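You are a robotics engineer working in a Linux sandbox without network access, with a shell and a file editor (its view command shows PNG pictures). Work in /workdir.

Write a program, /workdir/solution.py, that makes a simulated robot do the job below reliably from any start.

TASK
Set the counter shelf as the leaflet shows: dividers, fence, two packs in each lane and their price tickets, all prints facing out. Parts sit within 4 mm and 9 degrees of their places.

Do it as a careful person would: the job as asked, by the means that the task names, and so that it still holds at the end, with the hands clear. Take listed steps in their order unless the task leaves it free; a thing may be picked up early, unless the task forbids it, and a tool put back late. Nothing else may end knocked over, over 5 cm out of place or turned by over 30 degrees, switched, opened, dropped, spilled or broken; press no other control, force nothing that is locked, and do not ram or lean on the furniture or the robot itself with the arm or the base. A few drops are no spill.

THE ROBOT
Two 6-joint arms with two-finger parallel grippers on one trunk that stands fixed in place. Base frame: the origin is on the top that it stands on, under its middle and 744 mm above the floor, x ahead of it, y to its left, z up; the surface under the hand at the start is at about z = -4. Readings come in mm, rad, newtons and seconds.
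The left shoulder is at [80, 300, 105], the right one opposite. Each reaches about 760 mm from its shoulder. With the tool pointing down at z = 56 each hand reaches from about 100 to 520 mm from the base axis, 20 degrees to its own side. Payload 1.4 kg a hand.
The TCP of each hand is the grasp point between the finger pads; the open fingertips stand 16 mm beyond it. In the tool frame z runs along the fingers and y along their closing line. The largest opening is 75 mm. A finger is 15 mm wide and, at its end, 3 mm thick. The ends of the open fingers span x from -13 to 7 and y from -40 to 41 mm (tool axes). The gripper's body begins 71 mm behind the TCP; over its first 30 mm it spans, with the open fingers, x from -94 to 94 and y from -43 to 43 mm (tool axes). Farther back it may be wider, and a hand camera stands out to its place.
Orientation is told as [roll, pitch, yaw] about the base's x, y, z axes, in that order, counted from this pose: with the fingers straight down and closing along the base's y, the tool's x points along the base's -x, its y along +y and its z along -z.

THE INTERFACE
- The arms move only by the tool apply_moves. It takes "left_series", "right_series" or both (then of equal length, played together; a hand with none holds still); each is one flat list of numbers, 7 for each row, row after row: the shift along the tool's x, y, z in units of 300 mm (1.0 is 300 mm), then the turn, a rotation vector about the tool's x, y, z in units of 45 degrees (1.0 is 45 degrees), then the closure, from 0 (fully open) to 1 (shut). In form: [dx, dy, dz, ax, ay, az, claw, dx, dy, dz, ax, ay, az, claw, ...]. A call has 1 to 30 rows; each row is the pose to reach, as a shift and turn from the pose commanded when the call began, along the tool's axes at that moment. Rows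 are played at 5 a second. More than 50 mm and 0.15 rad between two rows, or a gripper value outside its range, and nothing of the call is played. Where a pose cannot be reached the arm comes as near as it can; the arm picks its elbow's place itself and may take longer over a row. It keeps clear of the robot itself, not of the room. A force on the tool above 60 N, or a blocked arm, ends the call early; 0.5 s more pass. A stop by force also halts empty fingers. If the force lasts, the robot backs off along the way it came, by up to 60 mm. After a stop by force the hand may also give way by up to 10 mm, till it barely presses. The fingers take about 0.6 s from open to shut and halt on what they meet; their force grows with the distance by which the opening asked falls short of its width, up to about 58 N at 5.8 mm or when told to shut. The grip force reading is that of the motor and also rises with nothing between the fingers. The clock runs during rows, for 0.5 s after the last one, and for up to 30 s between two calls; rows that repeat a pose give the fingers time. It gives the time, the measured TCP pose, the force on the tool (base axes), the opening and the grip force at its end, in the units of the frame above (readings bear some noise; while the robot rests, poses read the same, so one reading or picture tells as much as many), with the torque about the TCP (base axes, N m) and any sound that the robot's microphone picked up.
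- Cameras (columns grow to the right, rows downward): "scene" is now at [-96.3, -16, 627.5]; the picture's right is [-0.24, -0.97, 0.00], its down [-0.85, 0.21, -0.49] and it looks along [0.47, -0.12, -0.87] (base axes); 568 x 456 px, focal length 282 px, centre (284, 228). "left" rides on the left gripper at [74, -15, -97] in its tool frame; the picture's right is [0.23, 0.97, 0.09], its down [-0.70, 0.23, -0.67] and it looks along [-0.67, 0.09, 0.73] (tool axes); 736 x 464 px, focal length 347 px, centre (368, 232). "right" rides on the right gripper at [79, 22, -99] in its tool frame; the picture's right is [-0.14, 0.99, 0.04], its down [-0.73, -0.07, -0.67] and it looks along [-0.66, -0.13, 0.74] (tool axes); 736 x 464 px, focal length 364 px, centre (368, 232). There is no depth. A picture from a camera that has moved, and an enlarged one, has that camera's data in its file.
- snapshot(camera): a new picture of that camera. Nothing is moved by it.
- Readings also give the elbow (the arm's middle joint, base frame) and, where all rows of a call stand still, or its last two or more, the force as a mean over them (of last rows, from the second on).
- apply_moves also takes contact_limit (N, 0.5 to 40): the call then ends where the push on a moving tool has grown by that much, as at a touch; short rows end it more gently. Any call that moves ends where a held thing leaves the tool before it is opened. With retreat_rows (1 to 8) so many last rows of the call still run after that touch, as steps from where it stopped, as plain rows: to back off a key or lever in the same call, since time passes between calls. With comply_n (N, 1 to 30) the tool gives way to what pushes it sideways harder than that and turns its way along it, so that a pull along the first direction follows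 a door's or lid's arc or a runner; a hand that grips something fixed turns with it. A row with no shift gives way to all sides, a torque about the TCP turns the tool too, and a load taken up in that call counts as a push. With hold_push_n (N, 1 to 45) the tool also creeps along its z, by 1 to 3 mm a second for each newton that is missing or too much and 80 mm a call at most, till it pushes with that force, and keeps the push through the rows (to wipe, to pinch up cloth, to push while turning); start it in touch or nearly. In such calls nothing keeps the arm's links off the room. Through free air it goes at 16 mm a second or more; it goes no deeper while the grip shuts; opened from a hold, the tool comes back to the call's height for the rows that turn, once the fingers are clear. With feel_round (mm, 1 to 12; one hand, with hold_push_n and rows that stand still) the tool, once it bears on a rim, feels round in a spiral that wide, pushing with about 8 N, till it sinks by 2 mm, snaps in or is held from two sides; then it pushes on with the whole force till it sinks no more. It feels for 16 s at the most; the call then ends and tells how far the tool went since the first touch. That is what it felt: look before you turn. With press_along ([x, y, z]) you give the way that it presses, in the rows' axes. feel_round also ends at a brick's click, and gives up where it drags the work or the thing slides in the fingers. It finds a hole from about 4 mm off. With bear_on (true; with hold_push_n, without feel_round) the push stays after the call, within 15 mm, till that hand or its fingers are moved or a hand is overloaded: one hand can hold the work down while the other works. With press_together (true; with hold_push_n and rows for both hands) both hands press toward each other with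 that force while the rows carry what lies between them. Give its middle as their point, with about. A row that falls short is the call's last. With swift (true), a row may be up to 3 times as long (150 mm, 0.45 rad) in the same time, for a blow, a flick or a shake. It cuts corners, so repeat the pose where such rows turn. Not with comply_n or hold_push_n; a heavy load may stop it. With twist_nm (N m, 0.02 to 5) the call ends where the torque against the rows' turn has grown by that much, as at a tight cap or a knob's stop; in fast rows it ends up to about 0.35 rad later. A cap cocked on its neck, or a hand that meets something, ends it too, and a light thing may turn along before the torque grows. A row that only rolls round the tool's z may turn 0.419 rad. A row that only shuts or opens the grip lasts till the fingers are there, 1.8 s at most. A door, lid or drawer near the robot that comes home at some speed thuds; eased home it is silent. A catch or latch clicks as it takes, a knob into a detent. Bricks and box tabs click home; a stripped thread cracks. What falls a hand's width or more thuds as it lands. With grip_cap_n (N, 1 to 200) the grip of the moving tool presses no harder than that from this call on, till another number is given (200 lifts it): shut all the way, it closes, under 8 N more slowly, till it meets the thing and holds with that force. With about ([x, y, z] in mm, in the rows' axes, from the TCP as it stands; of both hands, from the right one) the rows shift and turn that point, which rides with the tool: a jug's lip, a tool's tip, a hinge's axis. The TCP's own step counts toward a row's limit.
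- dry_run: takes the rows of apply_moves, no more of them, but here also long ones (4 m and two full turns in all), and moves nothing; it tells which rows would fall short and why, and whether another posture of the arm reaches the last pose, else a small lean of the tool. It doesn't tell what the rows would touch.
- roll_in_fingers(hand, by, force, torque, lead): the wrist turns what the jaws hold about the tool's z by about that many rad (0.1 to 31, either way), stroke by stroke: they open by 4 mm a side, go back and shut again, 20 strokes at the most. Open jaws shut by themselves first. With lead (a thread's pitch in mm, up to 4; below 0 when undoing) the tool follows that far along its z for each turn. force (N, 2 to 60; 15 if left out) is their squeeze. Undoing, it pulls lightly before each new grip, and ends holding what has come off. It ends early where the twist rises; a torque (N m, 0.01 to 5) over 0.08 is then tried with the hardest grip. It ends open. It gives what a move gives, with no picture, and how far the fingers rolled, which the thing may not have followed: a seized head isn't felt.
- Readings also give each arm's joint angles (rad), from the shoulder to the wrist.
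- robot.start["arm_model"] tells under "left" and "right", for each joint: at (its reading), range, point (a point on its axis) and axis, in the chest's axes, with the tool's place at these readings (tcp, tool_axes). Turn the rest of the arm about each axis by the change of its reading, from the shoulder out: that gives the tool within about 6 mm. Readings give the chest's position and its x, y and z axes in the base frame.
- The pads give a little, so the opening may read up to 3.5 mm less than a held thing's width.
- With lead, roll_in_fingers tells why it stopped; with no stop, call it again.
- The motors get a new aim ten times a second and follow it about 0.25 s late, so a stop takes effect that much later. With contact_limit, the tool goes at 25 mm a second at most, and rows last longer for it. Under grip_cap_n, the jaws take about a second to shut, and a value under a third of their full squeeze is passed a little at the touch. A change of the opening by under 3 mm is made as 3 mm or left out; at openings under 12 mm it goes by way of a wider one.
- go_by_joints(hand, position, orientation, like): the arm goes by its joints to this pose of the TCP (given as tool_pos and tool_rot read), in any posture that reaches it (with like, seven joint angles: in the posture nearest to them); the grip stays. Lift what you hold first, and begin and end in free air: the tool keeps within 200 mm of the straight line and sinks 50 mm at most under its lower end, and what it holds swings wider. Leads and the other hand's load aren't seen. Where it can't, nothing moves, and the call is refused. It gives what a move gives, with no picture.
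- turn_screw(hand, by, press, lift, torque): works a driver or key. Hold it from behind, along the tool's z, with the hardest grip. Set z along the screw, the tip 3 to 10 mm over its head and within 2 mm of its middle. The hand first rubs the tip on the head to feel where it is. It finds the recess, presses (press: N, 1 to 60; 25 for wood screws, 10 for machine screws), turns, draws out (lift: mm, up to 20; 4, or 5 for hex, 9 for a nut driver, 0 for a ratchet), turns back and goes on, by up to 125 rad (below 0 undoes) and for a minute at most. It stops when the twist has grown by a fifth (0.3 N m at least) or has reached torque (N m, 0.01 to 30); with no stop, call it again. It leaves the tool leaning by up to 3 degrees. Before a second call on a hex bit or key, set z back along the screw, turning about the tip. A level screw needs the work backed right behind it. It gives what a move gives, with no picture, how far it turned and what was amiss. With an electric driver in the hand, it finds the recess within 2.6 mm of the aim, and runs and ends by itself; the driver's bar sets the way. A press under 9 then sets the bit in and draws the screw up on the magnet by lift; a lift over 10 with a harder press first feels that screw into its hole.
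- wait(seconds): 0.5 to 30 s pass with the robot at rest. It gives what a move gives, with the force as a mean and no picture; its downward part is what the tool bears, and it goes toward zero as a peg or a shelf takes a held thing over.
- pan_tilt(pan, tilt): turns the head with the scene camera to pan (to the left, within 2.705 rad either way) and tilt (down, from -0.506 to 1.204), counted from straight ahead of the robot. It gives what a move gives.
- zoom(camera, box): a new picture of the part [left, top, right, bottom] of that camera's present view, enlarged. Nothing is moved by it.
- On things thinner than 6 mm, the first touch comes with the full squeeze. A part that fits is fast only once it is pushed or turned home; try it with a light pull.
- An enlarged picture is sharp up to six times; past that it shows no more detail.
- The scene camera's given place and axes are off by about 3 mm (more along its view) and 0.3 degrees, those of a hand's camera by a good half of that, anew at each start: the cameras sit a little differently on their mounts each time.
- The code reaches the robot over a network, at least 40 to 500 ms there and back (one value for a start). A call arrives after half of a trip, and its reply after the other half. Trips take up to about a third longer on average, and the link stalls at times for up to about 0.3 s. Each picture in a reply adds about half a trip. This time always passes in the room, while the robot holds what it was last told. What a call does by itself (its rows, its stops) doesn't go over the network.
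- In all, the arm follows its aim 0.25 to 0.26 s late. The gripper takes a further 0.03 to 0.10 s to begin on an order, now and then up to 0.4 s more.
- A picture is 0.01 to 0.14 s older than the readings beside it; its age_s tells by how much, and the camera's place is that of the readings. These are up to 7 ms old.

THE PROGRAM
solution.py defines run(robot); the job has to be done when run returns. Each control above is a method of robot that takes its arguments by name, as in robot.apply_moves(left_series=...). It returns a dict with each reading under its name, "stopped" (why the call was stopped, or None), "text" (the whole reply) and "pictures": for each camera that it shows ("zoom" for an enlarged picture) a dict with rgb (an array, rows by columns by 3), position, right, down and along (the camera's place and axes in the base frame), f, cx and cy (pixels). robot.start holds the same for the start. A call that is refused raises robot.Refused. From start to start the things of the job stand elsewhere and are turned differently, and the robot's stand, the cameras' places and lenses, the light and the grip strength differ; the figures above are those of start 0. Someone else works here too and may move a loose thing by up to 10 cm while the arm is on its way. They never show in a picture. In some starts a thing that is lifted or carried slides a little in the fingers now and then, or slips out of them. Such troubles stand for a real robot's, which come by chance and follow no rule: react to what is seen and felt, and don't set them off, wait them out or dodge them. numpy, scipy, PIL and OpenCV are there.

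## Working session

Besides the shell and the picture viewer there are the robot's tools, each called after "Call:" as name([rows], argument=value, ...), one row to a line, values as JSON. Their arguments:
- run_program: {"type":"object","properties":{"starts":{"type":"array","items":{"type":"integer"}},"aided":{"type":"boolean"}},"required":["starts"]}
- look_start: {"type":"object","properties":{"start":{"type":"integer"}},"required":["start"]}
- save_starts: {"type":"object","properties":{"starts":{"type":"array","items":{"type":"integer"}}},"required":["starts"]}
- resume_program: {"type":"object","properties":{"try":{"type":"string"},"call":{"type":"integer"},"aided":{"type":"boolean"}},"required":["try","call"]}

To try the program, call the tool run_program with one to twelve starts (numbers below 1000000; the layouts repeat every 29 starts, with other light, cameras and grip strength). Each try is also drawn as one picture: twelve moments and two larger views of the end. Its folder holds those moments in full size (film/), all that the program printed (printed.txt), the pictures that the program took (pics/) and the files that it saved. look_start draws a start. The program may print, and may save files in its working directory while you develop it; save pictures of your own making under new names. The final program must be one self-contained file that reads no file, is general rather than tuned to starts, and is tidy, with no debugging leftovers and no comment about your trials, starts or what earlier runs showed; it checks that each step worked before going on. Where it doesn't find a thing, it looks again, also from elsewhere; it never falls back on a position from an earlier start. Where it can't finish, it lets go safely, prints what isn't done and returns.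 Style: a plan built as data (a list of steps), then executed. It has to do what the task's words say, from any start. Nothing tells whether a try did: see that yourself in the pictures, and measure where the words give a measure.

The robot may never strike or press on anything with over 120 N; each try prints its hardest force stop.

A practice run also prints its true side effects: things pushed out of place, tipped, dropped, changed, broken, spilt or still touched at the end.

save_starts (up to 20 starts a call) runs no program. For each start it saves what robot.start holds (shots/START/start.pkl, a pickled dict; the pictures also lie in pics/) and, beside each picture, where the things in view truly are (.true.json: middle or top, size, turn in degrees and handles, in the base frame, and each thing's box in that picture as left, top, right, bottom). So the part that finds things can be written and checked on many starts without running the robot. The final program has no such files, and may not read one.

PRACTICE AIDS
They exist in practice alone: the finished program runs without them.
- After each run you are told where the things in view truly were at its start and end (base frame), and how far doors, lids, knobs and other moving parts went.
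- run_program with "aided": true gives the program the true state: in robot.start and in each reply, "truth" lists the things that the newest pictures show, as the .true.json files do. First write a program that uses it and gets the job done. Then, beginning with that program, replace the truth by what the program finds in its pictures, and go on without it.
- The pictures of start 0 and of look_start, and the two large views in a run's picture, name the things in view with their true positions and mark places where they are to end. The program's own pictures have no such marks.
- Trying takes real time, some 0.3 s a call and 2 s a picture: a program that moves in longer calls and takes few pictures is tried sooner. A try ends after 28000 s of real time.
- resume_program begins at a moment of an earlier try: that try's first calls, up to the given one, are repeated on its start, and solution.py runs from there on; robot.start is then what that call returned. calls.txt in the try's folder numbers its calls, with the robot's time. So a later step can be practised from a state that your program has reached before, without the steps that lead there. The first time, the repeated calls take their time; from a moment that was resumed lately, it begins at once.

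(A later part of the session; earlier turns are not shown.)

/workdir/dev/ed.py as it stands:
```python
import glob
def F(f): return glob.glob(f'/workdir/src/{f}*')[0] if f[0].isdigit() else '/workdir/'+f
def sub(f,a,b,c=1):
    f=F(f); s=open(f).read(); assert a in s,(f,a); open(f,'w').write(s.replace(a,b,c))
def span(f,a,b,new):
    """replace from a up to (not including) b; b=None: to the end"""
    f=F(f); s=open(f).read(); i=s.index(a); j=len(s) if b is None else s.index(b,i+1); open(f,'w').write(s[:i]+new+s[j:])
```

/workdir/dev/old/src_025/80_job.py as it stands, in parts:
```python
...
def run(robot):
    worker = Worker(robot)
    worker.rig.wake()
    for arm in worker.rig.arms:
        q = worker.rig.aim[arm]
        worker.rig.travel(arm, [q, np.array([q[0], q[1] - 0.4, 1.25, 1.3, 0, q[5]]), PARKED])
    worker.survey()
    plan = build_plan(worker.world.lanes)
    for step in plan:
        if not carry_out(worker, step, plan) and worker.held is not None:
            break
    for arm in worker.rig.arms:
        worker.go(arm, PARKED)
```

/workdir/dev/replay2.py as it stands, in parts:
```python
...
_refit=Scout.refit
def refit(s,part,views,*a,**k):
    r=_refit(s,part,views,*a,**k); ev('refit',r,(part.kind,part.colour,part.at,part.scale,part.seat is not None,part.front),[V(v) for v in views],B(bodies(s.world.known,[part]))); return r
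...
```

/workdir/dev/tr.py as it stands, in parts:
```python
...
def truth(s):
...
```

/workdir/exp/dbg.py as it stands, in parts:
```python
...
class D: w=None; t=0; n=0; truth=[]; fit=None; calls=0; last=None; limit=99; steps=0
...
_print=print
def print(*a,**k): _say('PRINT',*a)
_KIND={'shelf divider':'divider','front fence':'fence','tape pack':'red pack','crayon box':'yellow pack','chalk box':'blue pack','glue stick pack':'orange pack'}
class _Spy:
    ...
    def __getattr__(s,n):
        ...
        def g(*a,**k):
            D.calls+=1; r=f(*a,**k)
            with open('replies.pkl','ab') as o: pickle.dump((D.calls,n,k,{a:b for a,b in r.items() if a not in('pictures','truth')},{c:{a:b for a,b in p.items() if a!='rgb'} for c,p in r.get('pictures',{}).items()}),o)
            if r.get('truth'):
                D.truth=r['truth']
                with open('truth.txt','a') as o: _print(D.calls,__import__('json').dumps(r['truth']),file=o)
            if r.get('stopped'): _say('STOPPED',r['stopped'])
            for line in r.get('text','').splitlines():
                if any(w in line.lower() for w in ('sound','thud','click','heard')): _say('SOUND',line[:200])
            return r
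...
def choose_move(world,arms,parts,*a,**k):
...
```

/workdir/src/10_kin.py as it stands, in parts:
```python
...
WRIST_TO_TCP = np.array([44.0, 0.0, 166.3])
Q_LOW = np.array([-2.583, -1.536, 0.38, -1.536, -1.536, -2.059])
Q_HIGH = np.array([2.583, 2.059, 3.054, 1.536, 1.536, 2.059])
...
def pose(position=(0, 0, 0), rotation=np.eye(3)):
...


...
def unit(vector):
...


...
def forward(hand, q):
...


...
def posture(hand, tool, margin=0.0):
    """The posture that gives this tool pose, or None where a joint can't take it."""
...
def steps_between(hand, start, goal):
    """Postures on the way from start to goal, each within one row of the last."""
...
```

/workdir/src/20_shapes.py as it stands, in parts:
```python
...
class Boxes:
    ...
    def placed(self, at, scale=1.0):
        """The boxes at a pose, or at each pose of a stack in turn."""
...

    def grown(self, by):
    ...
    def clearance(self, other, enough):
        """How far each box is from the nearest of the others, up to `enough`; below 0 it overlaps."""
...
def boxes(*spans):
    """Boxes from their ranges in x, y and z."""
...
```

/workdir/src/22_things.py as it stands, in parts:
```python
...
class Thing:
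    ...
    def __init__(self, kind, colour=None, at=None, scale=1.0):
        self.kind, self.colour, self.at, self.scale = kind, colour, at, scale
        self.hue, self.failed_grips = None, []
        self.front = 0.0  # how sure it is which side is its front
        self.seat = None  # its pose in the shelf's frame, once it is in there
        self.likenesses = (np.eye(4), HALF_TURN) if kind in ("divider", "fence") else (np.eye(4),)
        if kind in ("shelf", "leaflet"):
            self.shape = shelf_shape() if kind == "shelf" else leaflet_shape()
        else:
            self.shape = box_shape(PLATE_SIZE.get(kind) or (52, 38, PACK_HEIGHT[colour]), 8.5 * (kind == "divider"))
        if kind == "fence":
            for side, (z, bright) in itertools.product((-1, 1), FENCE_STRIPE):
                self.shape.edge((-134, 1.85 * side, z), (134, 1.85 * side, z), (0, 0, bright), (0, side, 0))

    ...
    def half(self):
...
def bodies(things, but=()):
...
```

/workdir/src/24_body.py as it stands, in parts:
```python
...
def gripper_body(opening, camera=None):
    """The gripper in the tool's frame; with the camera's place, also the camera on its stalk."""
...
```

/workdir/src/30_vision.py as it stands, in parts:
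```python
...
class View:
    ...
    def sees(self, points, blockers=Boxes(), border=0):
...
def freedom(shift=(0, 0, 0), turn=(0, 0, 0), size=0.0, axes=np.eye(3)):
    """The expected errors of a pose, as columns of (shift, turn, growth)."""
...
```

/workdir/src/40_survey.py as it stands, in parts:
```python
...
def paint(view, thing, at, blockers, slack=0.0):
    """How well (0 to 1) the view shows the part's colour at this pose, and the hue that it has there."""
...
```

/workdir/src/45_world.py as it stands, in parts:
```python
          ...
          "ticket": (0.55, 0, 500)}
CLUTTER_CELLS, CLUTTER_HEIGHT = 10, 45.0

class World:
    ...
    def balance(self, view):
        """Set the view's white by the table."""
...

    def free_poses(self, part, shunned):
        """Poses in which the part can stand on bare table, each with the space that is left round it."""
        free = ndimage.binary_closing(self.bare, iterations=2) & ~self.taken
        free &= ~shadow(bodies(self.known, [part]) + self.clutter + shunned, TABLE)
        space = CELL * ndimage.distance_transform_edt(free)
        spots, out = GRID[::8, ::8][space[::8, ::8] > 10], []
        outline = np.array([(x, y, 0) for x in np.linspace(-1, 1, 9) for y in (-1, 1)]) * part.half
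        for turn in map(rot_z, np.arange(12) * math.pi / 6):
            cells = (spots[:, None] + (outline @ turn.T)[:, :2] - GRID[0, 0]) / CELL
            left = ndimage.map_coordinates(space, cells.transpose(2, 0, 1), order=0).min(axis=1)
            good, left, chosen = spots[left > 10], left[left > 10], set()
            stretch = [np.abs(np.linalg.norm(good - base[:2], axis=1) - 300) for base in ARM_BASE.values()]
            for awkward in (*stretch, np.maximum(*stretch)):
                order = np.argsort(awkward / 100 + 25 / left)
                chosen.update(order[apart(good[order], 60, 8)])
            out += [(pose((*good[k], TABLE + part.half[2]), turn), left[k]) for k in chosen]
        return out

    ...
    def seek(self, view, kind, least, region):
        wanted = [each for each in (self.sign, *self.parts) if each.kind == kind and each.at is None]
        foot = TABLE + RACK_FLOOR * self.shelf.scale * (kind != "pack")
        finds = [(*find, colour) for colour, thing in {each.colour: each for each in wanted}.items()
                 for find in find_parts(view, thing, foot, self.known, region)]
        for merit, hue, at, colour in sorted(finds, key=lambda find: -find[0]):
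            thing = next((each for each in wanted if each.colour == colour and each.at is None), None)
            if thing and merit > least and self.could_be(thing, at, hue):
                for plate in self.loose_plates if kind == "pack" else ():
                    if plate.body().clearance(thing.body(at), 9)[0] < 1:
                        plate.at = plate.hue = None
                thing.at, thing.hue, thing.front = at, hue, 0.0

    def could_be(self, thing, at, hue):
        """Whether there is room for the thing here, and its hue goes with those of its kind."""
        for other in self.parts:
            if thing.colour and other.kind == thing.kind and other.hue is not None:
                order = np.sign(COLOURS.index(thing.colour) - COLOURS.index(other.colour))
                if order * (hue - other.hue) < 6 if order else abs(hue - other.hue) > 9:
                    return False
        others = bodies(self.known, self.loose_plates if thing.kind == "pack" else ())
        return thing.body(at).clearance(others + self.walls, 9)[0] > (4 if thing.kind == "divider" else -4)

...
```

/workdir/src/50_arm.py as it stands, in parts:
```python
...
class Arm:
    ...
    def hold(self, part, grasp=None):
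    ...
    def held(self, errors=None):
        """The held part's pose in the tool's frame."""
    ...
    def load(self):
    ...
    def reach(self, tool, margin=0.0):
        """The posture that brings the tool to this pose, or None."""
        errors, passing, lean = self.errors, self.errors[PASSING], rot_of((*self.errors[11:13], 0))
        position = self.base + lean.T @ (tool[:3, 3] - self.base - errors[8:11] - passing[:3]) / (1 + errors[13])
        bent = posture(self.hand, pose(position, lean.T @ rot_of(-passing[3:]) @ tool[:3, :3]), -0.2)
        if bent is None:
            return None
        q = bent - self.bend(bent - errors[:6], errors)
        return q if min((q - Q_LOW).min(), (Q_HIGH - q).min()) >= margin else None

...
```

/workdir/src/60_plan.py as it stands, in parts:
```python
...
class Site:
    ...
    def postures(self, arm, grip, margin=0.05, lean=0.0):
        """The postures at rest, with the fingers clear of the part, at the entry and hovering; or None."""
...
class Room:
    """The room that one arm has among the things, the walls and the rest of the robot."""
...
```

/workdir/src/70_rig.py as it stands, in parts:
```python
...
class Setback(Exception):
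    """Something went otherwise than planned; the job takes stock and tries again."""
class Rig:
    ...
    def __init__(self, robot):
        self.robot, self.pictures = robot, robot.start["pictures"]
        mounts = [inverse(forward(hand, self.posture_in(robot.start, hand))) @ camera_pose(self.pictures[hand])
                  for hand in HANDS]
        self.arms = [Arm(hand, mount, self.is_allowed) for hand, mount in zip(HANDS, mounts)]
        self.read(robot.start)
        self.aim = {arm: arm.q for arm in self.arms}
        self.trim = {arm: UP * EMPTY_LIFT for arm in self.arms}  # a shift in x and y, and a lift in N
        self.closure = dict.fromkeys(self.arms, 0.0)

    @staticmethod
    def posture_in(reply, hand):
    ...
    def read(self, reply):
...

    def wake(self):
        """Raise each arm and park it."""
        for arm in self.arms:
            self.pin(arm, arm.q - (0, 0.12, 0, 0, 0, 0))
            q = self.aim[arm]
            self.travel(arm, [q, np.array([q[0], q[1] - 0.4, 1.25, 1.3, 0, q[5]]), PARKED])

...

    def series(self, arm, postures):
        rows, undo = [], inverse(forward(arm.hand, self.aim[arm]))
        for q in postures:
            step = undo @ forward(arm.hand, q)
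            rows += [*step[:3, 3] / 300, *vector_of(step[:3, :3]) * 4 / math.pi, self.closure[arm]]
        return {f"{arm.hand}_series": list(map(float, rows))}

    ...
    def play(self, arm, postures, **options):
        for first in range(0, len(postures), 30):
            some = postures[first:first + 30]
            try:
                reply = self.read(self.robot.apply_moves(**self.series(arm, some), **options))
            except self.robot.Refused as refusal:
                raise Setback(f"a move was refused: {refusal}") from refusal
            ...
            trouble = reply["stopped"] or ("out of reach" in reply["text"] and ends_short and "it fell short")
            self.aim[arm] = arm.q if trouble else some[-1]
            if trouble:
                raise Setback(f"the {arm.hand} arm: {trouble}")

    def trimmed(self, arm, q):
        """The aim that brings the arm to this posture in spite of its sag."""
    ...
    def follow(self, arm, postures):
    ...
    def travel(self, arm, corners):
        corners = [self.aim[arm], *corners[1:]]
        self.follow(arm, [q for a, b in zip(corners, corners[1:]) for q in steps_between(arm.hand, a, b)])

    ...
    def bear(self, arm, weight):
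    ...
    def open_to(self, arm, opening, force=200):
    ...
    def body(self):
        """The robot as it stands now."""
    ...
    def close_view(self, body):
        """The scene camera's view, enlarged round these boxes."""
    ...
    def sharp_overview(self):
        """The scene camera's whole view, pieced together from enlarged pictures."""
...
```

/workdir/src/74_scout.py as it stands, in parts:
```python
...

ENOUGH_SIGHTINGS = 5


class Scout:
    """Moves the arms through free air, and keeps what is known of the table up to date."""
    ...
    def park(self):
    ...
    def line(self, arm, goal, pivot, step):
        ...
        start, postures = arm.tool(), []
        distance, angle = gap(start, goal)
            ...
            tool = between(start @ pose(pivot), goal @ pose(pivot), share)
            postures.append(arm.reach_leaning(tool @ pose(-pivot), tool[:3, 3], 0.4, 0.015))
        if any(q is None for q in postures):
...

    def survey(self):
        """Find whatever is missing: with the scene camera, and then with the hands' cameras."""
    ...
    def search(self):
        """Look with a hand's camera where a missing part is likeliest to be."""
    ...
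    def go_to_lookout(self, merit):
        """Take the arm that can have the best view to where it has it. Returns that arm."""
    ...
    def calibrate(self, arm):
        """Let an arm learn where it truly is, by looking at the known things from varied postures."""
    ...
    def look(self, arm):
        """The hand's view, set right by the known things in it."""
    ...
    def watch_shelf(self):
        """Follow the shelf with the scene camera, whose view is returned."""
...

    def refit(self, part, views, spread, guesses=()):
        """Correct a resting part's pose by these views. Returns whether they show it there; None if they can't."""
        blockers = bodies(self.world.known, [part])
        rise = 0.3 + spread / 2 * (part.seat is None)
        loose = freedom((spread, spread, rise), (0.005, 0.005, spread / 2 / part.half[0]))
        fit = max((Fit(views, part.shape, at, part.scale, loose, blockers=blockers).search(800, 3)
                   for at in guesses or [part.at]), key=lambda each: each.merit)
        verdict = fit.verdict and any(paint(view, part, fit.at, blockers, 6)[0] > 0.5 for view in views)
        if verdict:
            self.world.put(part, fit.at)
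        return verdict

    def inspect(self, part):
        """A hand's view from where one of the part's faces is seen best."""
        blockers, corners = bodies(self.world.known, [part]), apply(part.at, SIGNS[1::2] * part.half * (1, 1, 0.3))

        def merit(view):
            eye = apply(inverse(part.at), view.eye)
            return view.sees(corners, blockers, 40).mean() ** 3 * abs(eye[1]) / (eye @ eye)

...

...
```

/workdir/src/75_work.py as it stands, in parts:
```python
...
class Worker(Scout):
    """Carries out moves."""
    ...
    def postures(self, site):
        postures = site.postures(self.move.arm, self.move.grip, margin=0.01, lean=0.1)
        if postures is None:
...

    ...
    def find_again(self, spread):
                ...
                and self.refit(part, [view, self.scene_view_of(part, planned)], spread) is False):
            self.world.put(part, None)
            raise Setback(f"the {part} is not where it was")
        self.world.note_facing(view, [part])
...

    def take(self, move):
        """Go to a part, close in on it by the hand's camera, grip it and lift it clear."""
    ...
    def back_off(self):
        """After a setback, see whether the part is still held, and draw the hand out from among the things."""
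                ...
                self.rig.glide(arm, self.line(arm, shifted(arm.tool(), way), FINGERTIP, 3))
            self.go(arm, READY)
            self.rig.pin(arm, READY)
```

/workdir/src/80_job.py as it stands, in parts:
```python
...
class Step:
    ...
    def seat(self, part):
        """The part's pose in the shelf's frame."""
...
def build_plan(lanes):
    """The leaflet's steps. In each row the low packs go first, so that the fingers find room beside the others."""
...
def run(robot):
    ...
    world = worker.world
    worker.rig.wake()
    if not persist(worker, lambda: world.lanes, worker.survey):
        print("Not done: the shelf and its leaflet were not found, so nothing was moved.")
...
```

```bash
cd /workdir; cat > /tmp/ed1.py <<'E'
from ed import *
sub('10','-1.536, 0.38,','-1.536, 0.42,')
sub('50','''        return q if min((q - Q_LOW).min(), (Q_HIGH - q).min()) >= margin else None''',
'''        return q if min((np.minimum(q, bent) - Q_LOW).min(), (Q_HIGH - np.maximum(q, bent)).min()) >= margin else None''')
sub('74','tool[:3, 3], 0.4, 0.015))','tool[:3, 3], 0.4, 0.03))')
sub('75','margin=0.01, lean=0.1','margin=0.02, lean=0.1')
# aims after a stop
sub('70','''        self.closure = dict.fromkeys(self.arms, 0.0)
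''','''        self.closure = dict.fromkeys(self.arms, 0.0)
        self.adrift = set(self.arms)  # the arms whose aims are only roughly known
''')
span('70','    def wake(self)','    def series(','''    def wake(self, arm):
        """Raise an arm from where it starts, and park it."""
        self.pin(arm, arm.q - (0, 0.12, 0, 0, 0, 0))
        q = self.aim[arm]
        self.travel(arm, [q, np.array([q[0], q[1] - 0.4, 1.25, 1.3, 0, q[5]]), PARKED])

    def pin(self, arm, q):
        """Go by the joints to a posture close by, so that the arm's aim is known exactly."""
        tool = forward(arm.hand, q)
        position, angles = tool[:3, 3], Rotation.from_matrix(tool[:3, :3] @ TOOL_DOWN).as_euler("xyz")
        with suppress(self.robot.Refused):
            self.read(self.robot.go_by_joints(hand=arm.hand, position=position.tolist(), orientation=angles.tolist()))
            self.aim[arm] = q
            self.adrift.discard(arm)

''')
sub('70','''            self.aim[arm] = arm.q if trouble else some[-1]
            if trouble:
                raise''','''            self.aim[arm] = some[-1]
            if trouble:
                self.aim, self.adrift = {each: each.q for each in self.arms}, set(self.arms)
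                raise''')
sub('70','''        corners = [self.aim[arm], *corners[1:]]
''','''        if arm in self.adrift:
            self.pin(arm, self.trimmed(arm, arm.q))
        corners = [self.aim[arm], *corners[1:]]
''')
sub('80','''    worker.rig.wake()
''','''    for arm in worker.rig.arms:
        with suppress(Setback):
            worker.rig.wake(arm)
''')
sub('75','''            self.go(arm, READY)
            self.rig.pin(arm, READY)
''','')
# refit
span('74','    def refit(','    def inspect(','''    def refit(self, part, views, spread, guesses=()):
        """Correct a resting part's pose by these views. Returns whether they show it there; None if they can't."""
        blockers, fits = bodies(self.world.known, [part]), []
        rise = 0.3 + spread / 2 * (part.seat is None)
        loose = freedom((spread, spread, rise), (0.005, 0.005, spread / 2 / part.half[0]))
        for width, at in itertools.product((1, 3), guesses or [part.at]):
            if width == 1 or max(fit.support for fit in fits) < LEAST_SUPPORT[part.kind] + 0.1:
                fits.append(Fit(views, part.shape, at, part.scale, loose * (width, width, 1, 1, 1, width),
                                blockers=blockers).search(800 * width, 3))
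                fits[-1].support -= 0.04 * (width - 1)
        fit = max(fits, key=lambda each: each.merit)
        if fit.verdict is None:
            return None
        if fit.support < LEAST_SUPPORT[part.kind] or all(paint(view, part, fit.at, blockers, 6)[0] < 0.5 for view in views):
            return False
        self.world.put(part, fit.at)
        return True

''')
sub('74','ENOUGH_SIGHTINGS = 5\n','''ENOUGH_SIGHTINGS = 5
# The share of a part's edges that must show for it to be taken as seen.
LEAST_SUPPORT = {"pack": 0.6, "ticket": 0.55, "fence": 0.45, "divider": 0.3}
''')
sub('22','self.hue, self.failed_grips = None, []','self.hue, self.failed_grips, self.not_at = None, [], []')
sub('45','''    def free_poses(''','''    def lose(self, part):
        """Note that a part is not where it was thought to be."""
        part.not_at.append(part.at)
        self.put(part, None)

    def free_poses(''')
sub('45','if thing and merit > least and','if thing and merit - 0.25 * self.doubts(thing, at) > least and')
sub('45','''    def could_be(''','''    def doubts(self, thing, at):
        """How much speaks against a find: that it was wrong before, or that it isn't in the rack of its kind."""
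        strays = any(plate.kind == thing.kind and gap(plate.at, at)[0] > RACK_LENGTH for plate in self.loose_plates)
        return strays + sum(gap(wrong, at)[0] < 10 for wrong in thing.not_at)

    def could_be(''')
sub('45','CLUTTER_CELLS, CLUTTER_HEIGHT = 10, 45.0','CLUTTER_CELLS, CLUTTER_HEIGHT, RACK_LENGTH = 10, 45.0, 130.0')
sub('75','''            self.world.put(part, None)
            raise Setback(f"the {part} is not where it was")''','''            self.world.lose(part)
            raise Setback(f"the {part} is not where it was")''')
E
PYTHONPATH=dev python /tmp/ed1.py; cat exp/e21.py | head -50
```

```text
def run(robot):
    import collections,re
    rig=Rig(robot); rig.wake(); arm=rig.arms[1]; C=collections.Counter()
    for q,op,ok in [([-2.0341, 0.0678, 2.5155, 1.2339, 0.473, -0.517], 14.0, False), ([1.4218, -0.2096, 2.6515, 1.134, -0.4695, 0.773], 14.0, False), ([0.2007, -0.567, 2.5882, 1.3398, -0.5937, -1.9502], 14.0, False), ([-1.0595, 0.171, 2.4072, 1.2818, 0.3958, -0.4153], 14.0, True), ([-0.5144, -0.5878, 2.5663, 1.1631, -0.0, 0.7986], 14.0, True), ([-0.3801, -0.5985, 2.5627, 1.2602, 0.1926, -1.1614], 14.0, True), ([0.1387, -0.2662, 2.4912, 1.2788, -0.2152, 0.5131], 14.0, True), ([-0.751, -0.5461, 2.6123, 1.1719, 0.1862, -1.0891], 14.0, False), ([-0.8822, -0.6229, 2.4693, 1.3863, 0.1888, 2.0241], 14.0, True), ([-0.919, -0.0528, 2.5101, 1.2081, 0.3645, -0.5529], 14.0, True), ([1.3974, 0.1558, 2.4394, 1.3017, -0.3042, 0.308], 14.0, False), ([1.9264, -0.0301, 2.4539, 1.2934, -0.2675, 0.3868], 14.0, False), ([0.9075, -0.0544, 2.448, 1.2609, -0.3804, 0.5828], 14.0, True), ([-1.3833, -0.5687, 2.5832, 1.2199, 0.188, -1.1088], 14.0, True), ([-0.0106, -0.0597, 2.4658, 1.3123, 0.2648, -0.3825], 14.0, False), ([0.8988, -0.1737, 2.482, 1.1672, -0.2578, 0.6338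], 14.0, True), ([0.2843, 0.0333, 2.4251, 1.2394, -0.3092, 0.4553], 14.0, True), ([1.1189, -0.4459, 2.4507, 1.2933, -0.1398, 0.7235], 14.0, True), ([1.0043, -0.6056, 2.4464, 1.3008, -0.0, 1.3974], 14.0, True), ([1.1982, -0.3998, 2.4858, 1.2381, -0.1032, 0.5089], 14.0, False), ([-1.3243, -0.4902, 2.5325, 1.3139, 0.3626, -1.02], 14.0, True), ([-1.4359, -0.0094, 2.3634, 1.3853, 0.2068, -0.2929], 14.0, False), ([-0.0349, -0.5739, 2.4801, 1.3029, -0.1984, 1.2402], 14.0, True), ([-0.7389, -0.5836, 2.433, 1.3694, -0.1949, -1.9508], 14.0, True), ([-1.8044, 0.2128, 2.305, 1.3754, 0.3149, -0.32], 14.0, False), ([-0.3457, -0.5312, 2.5093, 1.1636, -0.0, -0.7701], 14.0, True), ([-1.444, -0.2848, 2.4449, 1.16, 0.1102, -0.5477], 14.0, True), ([0.5389, 0.1315, 2.4379, 1.2839, -0.4094, 0.4323], 14.0, True), ([-1.2477, -0.1061, 2.5533, 1.1661, 0.4319, -0.6872], 14.0, True), ([-1.0194, -0.2576, 2.5607, 1.191, 0.2312, -0.5571], 14.0, False), ([-1.3683, 0.0229, 2.5957, 1.1536, 0.5354, -0.61], 14.0, False), ([0.8337, -0.6909, 2.4606, 1.322, 0.2035, 1.3288], 14.0, True), ([1.3712, 0.0543, 2.3405, 1.3101, -0.2949, 0.4314], 14.0, True), ([1.4299, -0.7654, 2.536, 1.371, -0.0, 1.6467], 14.0, False), ([-0.2414, -0.54, 2.4187, 1.2629, -0.0, 0.9261], 14.0, True), ([-0.0443, -0.5798, 2.5444, 1.2565, -0.194, -1.9622], 14.0, True), ([-0.5681, 0.2023, 2.4947, 1.2058, 0.2859, -0.2878], 14.0, True), ([1.2761, -0.4531, 2.5011, 1.0935, -0.0, 0.768], 14.0, True), ([-0.3732, -0.6762, 2.4833, 1.3345, -0.0, -1.3867], 14.0, True), ([1.871, 0.1277, 2.434, 1.3058, -0.3796, 0.3955], 14.0, False), ([-0.8743, -0.4914, 2.486, 1.2925, 0.1512, -0.7993], 14.0, True), ([-0.0432, -0.0059, 2.5203, 1.2013, -0.2709, 0.3923], 14.0, False), ([0.6767, -0.5841, 2.4538, 1.2718, -0.0, -0.8807], 14.0, True), ([1.9174, 0.0547, 2.438,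 1.3958, -0.328, 0.3349], 14.0, False), ([0.3539, -0.6335, 2.4915, 1.2837, -0.0, -1.4382], 14.0, True), ([-0.988, 0.0681, 2.3914, 1.2512, 0.2822, -0.4106], 14.0, True), ([0.6983, 0.1062, 2.4227, 1.3708, -0.2958, 0.2987], 14.0, False), ([-1.7349, -0.6828, 2.5313, 1.3419, 0.2038, -1.3339], 14.0, True), ([-1.7473, -0.2333, 2.5173, 1.211, 0.2299, -0.5534], 14.0, False), ([-1.2857, 0.2436, 2.2639, 1.3976, 0.2779, -0.2791], 14.0, True), ([0.1307, -0.6028, 2.6531, 1.1422, -0.2033, 1.3239], 14.0, True), ([-0.3844, -0.8033, 2.4835, 1.3997, 0.2003, 1.2697], 14.0, False), ([0.7868, 0.0479, 2.5736, 1.1535, -0.532, 0.6045], 14.0, True), ([0.1288, 0.2655, 2.3184, 1.3351, 0.2255, -0.2234], 14.0, True), ([-1.0898, -0.3156, 2.4892, 1.146, 0.111, -0.552], 14.0, True), ([0.2983, -0.1683, 2.447, 1.2107, 0.2384, -0.5774], 14.0, True), ([-0.1827, -0.6371, 2.5875, 1.1912, -0.0, 1.2787], 14.0, True), ([-0.9035, 0.0259, 2.3356, 1.3795, 0.2011, -0.2843], 14.0, True), ([0.0667, -0.5804, 2.5344, 1.2608, 0.4128, 1.7519], 14.0, True), ([0.1101, -0.2407, 2.501, 1.2581, -0.1876, 0.4404], 14.0, False), ([-0.7961, -0.6141, 2.4614, 1.2559, -0.2059, -1.3852], 14.0, True), ([-0.4102, -0.2491, 2.5348, 1.1798, 0.2704, -0.672], 14.0, True), ([-0.9172, -0.7475, 2.5001, 1.3752, -0.209, -1.5043], 14.0, True), ([-0.6286, -0.4957, 2.6223, 1.2214, 0.3671, -1.0426], 14.0, True), ([-0.814, -0.7078, 2.5245, 1.2446, 0.4116, 1.3723], 14.0, True), ([0.7794, -0.4873, 2.4576, 1.3401, -0.1246, 0.6299], 14.0, True), ([0.1508, 0.1185, 2.3461, 1.2477, -0.2789, 0.4052], 14.0, True), ([-0.391, -0.5763, 2.5666, 1.1513, -0.0, 0.6991], 14.0, False), ([1.1423, -0.1547, 2.4871, 1.3277, -0.3726, 0.568], 14.0, True), ([0.9113, -0.613, 2.5256, 1.1816, -0.2041, -1.3412], 14.0, True), ([-2.1355, -0.1049, 2.5523, 1.2313, 0.3434, -0.5145], 14.0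, False), ([1.6202, -0.1595, 2.4685, 1.1557, -0.2714, 0.6752], 14.0, True), ([0.1171, -0.582, 2.4572, 1.2665, -0.0, -1.0511], 14.0, True), ([1.019, -0.1275, 2.5413, 1.211, -0.4188, 0.6593], 14.0, True), ([-0.0978, 0.0964, 2.3328, 1.2995, -0.2382, 0.3408], 14.0, True), ([-0.4587, -0.5927, 2.5094, 1.2977, 0.1965, 1.9283], 14.0, True), ([0.3866, 0.2983, 2.1729, 1.4295, -0.2925, 0.295], 14.0, True), ([0.191, -0.5742, 2.5545, 1.1614, -0.0, 0.6681], 14.0, True), ([-0.7508, -0.7045, 2.5009, 1.3452, -0.0, -1.4409], 14.0, True), ([0.1988, -0.7614, 2.6148, 1.1229, -0.3867, -1.1545], 14.0, False), ([-0.2821, -0.0188, 2.5035, 1.173, 0.3758, -0.5741], 14.0, True), ([0.7581, -0.6491, 2.5054, 1.1835, -0.1833, -1.0599], 14.0, True), ([1.451, -0.4562, 2.5758, 1.1357, -0.1763, 0.9939], 14.0, False), ([-0.0895, 0.2101, 2.2858, 1.3848, -0.3484, 0.3584], 14.0, True), ([-0.5298, -0.6471, 2.5436, 1.2451, -0.0, -1.15], 14.0, True), ([0.7288, -0.7275, 2.5657, 1.3034, -0.0, 1.4997], 14.0, False), ([0.4912, 0.0772, 2.4549, 1.1969, -0.2376, 0.3398], 14.0, False), ([0.2689, -0.682, 2.5335, 1.3072, -0.2087, -1.6533], 14.0, True), ([0.6381, -0.6728, 2.6102, 1.2041, -0.0, 1.6668], 14.0, True), ([0.3263, -0.6928, 2.5009, 1.4394, -0.406, -1.8338], 14.0, False), ([0.3563, -0.7134, 2.5032, 1.3172, 0.2066, 1.4032], 14.0, True), ([1.2291, 0.1203, 2.4017, 1.19, -0.2795, 0.4062], 14.0, True), ([0.8381, -0.6506, 2.5735, 1.1318, 0.1908, 1.1405], 14.0, True), ([0.4804, -0.6133, 2.574, 1.1808, -0.0, -1.4096], 14.0, True), ([0.1531, -0.2115, 2.354, 1.3884, 0.1585, -0.3672], 50.0, False), ([0.9658, 0.2318, 2.178, 1.4716, -0.3467, 0.3563], 50.0, True), ([-0.1441, -0.7554, 2.4346, 1.2999, 0.1328, 0.6795], 50.0, False), ([0.3533, -0.6313, 2.4138, 1.3737, -0.2089, -1.6413], 50.0, True), ([0.1758, -0.4853, 2.4242, 1.3365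, 0.1616, -0.8742], 50.0, True), ([1.1542, -0.3638, 2.3579, 1.3289, -0.1053, 0.5204], 50.0, True), ([0.748, -0.2967, 2.2914, 1.356, -0.0137, 0.0643], 50.0, False), ([0.1645, -0.4236, 2.3708, 1.4031, 0.0174, -0.082], 50.0, False), ([-0.0078, -0.3318, 2.4293, 1.3413, 0.2996, -0.7669], 50.0, True), ([0.3505, -0.4266, 2.369, 1.3379, -0.1575, 0.8435], 50.0, True), ([0.3738, -0.5865, 2.4164, 1.3117, -0.0, -0.4261], 50.0, True), ([-0.0892, -0.5943, 2.4139, 1.4686, -0.3938, -1.9384], 50.0, True), ([0.233, -0.1869, 2.338, 1.4056, 0.058, -0.1308], 50.0, True), ([-1.1588, -0.3955, 2.3543, 1.3867, 0.0485, -0.2304], 50.0, False), ([0.092, 0.0213, 2.2982, 1.4357, -0.1446, 0.2019], 50.0, False), ([0.5902, -0.1327, 2.2646, 1.3957, -0.1669, 0.388], 50.0, True), ([0.5466, -0.639, 2.4135, 1.3671, -0.0, -1.0631], 50.0, False), ([-0.3057, 0.1989, 2.2601, 1.4659, -0.1984, 0.1954], 50.0, True), ([-0.2664, -0.4693, 2.4156, 1.3209, 0.168, -0.9239], 50.0, True), ([0.7341, -0.2671, 2.2938, 1.3069, -0.0841, 0.4079], 50.0, True), ([-1.3568, -0.3989, 2.3796, 1.3516, 0.0871, -0.4231], 50.0, False), ([-0.6533, -0.4803, 2.3429, 1.279, -0.0, -0.8142], 50.0, True), ([0.7302, 0.1621, 2.2888, 1.4072, -0.3996, 0.4201], 50.0, True), ([-0.0757, -0.5231, 2.3641, 1.3006, -0.0, -0.484], 50.0, True), ([0.112, -0.2461, 2.2788, 1.3056, -0.0723, 0.3477], 50.0, True), ([0.1675, -0.8152, 2.4518, 1.3014, -0.0496, -0.2356], 50.0, True), ([0.4128, -0.5653, 2.5448, 1.3211, -0.3892, 1.171], 50.0, False), ([0.0808, -0.2733, 2.2749, 1.3472, 0.031, -0.1462], 50.0, True), ([-0.1985, -0.3789, 2.3664, 1.3205, -0.1278, 0.6492], 50.0, True), ([-0.4452, -0.4525, 2.352, 1.242, -0.0, 0.0399], 50.0, False), ([-0.0907, -0.0056, 2.3132, 1.3815, 0.3255, -0.483], 50.0, True), ([1.354, -0.0008, 2.2837, 1.4184, -0.3021, 0.4434], 50.0, True),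 ([-0.4595, 0.2252, 2.2274, 1.4757, 0.1804, -0.1771], 50.0, True), ([1.1761, -0.6502, 2.4091, 1.4276, -0.4166, -1.6814], 50.0, True), ([0.5242, -0.6269, 2.3891, 1.3063, -0.1964, -1.2117], 50.0, True), ([-0.0633, -0.2857, 2.3759, 1.3714, -0.2751, 0.6867], 50.0, True), ([0.5305, 0.0153, 2.3045, 1.4364, 0.1397, -0.1948], 50.0, False), ([-0.5344, -0.8163, 2.4937, 1.1815, -0.3134, -0.8152], 50.0, True), ([0.0027, -0.1818, 2.2297, 1.2993, 0.04, -0.1894], 50.0, True), ([-0.0305, -0.1488, 2.3055, 1.3882, 0.1166, -0.2662], 50.0, True), ([-1.1963, -0.3639, 2.3586, 1.341, 0.0789, -0.3811], 50.0, True), ([0.6634, -0.6184, 2.4055, 1.3544, -0.0, 0.5871], 50.0, False), ([0.9825, -0.2996, 2.3171, 1.3253, -0.0586, 0.2796], 50.0, True), ([0.2155, -0.5801, 2.4667, 1.3407, -0.1913, 1.146], 50.0, True), ([1.0112, -0.6966, 2.4131, 1.4476, 0.2082, 1.6793], 50.0, False), ([-1.4888, 0.2446, 2.2, 1.4756, 0.2203, -0.2179], 50.0, False)]:
        step=inverse(forward('right',rig.aim[arm]))@forward('right',np.array(q)); t=[]
        for c in (1-op/75,0):
            t.append(robot.dry_run(right_series=list(map(float,[*step[:3,3]/300,*vector_of(step[:3,:3])*4/math.pi,c])))['text'])
        C[ok,t[0]==t[1],re.sub(r'[-\d.]+','#',t[0].split('; it does')[0])[-110:]]+=1
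    for k,v in C.most_common(): print(v,k)
    robot.pan_tilt(pan=2.6,tilt=-.5)
```

```bash
cd /workdir; python - <<'E'
import json,glob
for run in ('032_start41','032_start48'):
    seen=None
    for l in open(f'runs/{run}/truth.txt'):
        t=json.loads(l.split(' ',1)[1]); t=t['things'] if isinstance(t,dict) else t
        for x in t:
            if x.get('tilt',0)>40 and 'leaflet' not in x['name']: seen=x
    print(seen)
print(sorted({x['name'] for l in open(f'runs/{run}/truth.txt') for t in [json.loads(l.split(' ',1)[1])] for x in (t['things'] if isinstance(t,dict) else t)}))
E
grep -l "divider has slipped\|divider is not seen" runs/*/log.txt
```

```text
{'name': 'tape pack', 'centre': [516.0, -142.0, 35.0], 'size': [49.0, 36.0, 74.0], 'yaw': 84.0, 'tilt': 50, 'foot_top_z': [-3.0, 72.0]}
{'name': 'chalk box', 'centre': [341.0, 51.0, 16.0], 'size': [56.0, 41.0, 93.0], 'yaw': -60.0, 'tilt': 90, 'foot_top_z': [-4.0, 37.0]}
['blue price ticket', 'blue swirl top', 'chalk box', 'counter shelf', 'crayon box', 'front fence', 'glue stick pack', 'leaflet', 'orange price ticket', 'orange swirl top', 'red price ticket', 'red swirl top', 'shelf divider', 'tape pack', 'tester sign', 'yellow price ticket', 'yellow swirl top']
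runs/025_start2/log.txt
runs/025_start4/log.txt
runs/025_start8/log.txt
```

```bash
cd /workdir; cat > exp/e30.py <<'E'

def _V(v): return (dict(rgb=cv2.imencode('.png',v.rgb)[1],f=v.f,cx=v.centre[0]+.5,cy=v.centre[1]+.5),v.at,(v.blockers.centres,v.blockers.axes,v.blockers.halves),v.white)
def _run(robot):
    w=Worker(robot); W=w.world; rig=w.rig; rnd=np.random.default_rng(int(robot.start['pictures']['scene']['rgb'].sum())%99991)
    for a in rig.arms: rig.wake(a)
    w.survey(); first=_V(W.balance(rig.sharp_overview()))
    for a in rig.arms: w.calibrate(a)
    c=list(rnd.permutation(COLOURS)); out=[]; fallen=[]
    for name in ['divider','fence',c[0]+' pack',c[2]+' ticket',c[1]+' pack',c[3]+' ticket']:
      try:
        P=[p for p in W.loose if str(p)==name]
        if not P: continue
        p=P[rnd.integers(len(P))]
        with suppress(Setback): w.watch_shelf()
        st=[s for s in build_plan(W.lanes) if str(s)==name][0]
        m=choose_move(W,rig.arms,[p],st.seat(p))
        if m is None: continue
        w.take(m); arm=m.arm
        route=Room(W,arm).route(arm.q,w.postures(m.target)[3],arm.opening,arm.load())
        Q=[q for a,b in zip(route,route[1:]) for q in steps_between(arm.hand,a,b)]
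        n=rnd.integers(1,5) if rnd.random()<.7 else rnd.integers(1,len(Q)+1)
        while n>1 and arm.tool(Q[:n][-1])[2,3]>260: n-=1
        rig.follow(arm,Q[:n]); at=arm.tool()@arm.held()
        rig.open_to(arm,75); arm.hold(None); rig.bear(arm,0); robot.wait(seconds=1)
        pad=p.body(pose((*at[:2,3],20),at[:3,:3])).grown(15); W.clutter=W.clutter+pad
        w.park(); spot=np.array([*at[:2,3],15.])
        views=[W.balance(rig.close_view(boxes([(-1,1)]*3).grown((130+p.half[0],130+p.half[0],30)).placed(pose(spot))))]
        t=D.truth; t=t['things'] if isinstance(t,dict) else t
        t=[x for x in t if 'centre' in x and _KIND.get(x['name'],x['name'].replace(' price',''))==name]
        t=max(t,key=lambda x:x['tilt']+min([np.linalg.norm(o.at[:3,3]-x['centre']) for o in W.parts if o.at is not None and str(o)==name]+[200]),default=None)
        if t: spot=np.array(t['centre'])+rnd.normal(size=3)*10
        eyes=[views[0].eye]; B=bodies(W.known); pts=spot+SIGNS*(40,40,5)+(0,0,10)
        for _ in range(2):
            views.append(w.look(w.go_to_lookout(lambda v:v.sees(pts,B,40).mean()**2*min(np.linalg.norm(unit(v.eye-spot)-unit(e-spot)) for e in eyes)**.5/np.linalg.norm(v.eye-spot)))); eyes.append(views[-1].eye)
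        out.append(dict(name=name,index=W.parts.index(p),at=at,truth=t,all=D.truth,views=[_V(v) for v in views],first=first if not out else None,things=[(x.kind,x.colour,x.at,x.scale,x.hue) for x in (W.shelf,W.leaflet,W.sign,*W.parts)],walls=(W.walls.centres,W.walls.axes,W.walls.halves)))
        _print(name,at[:3,3].round(),t and (t['centre'],t['tilt']))
        pickle.dump(out,open('fallen.pkl','wb'))
      except Setback as s:
        _print('setback',name,s); w.back_off()
        for a in rig.arms:
            if a.part: rig.open_to(a,75); a.hold(None)
    if rnd.random()<.3:
        w.park(); L,R=rig.arms; C=np.array([300.,0,340])
        def tool(z,x,at): z=unit(np.array(z,float)); y=unit(np.cross(z,x)); return pose(at,np.column_stack([np.cross(y,z),y,z]))
        rig.travel(L,[L.q,posture('left',tool((1,-1,0),(0,0,1),C))]); rig.open_to(L,46); rig.open_to(R,14)
        for z in ((1,1,0),(.2,1,0)):
            z=unit(np.array(z,float)); rig.travel(R,[R.q,posture('right',tool(z,(0,0,1),C-110*z))])
            Q=[posture('right',tool(z,(0,0,1),C-d*z)) for d in range(105,0,-5)]
            _print([int(gripper_body(14).placed(forward('right',q)).clearance(gripper_body(46).placed(forward('left',L.q)),99).min()) for q in Q],robot.dry_run(**rig.series(R,Q))['text'][:330])
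_judge=lambda r:0
E
cat src/*.py exp/dbg.py exp/e30.py > solution.py; python -c "import solution"
```

```text
(no output)
```

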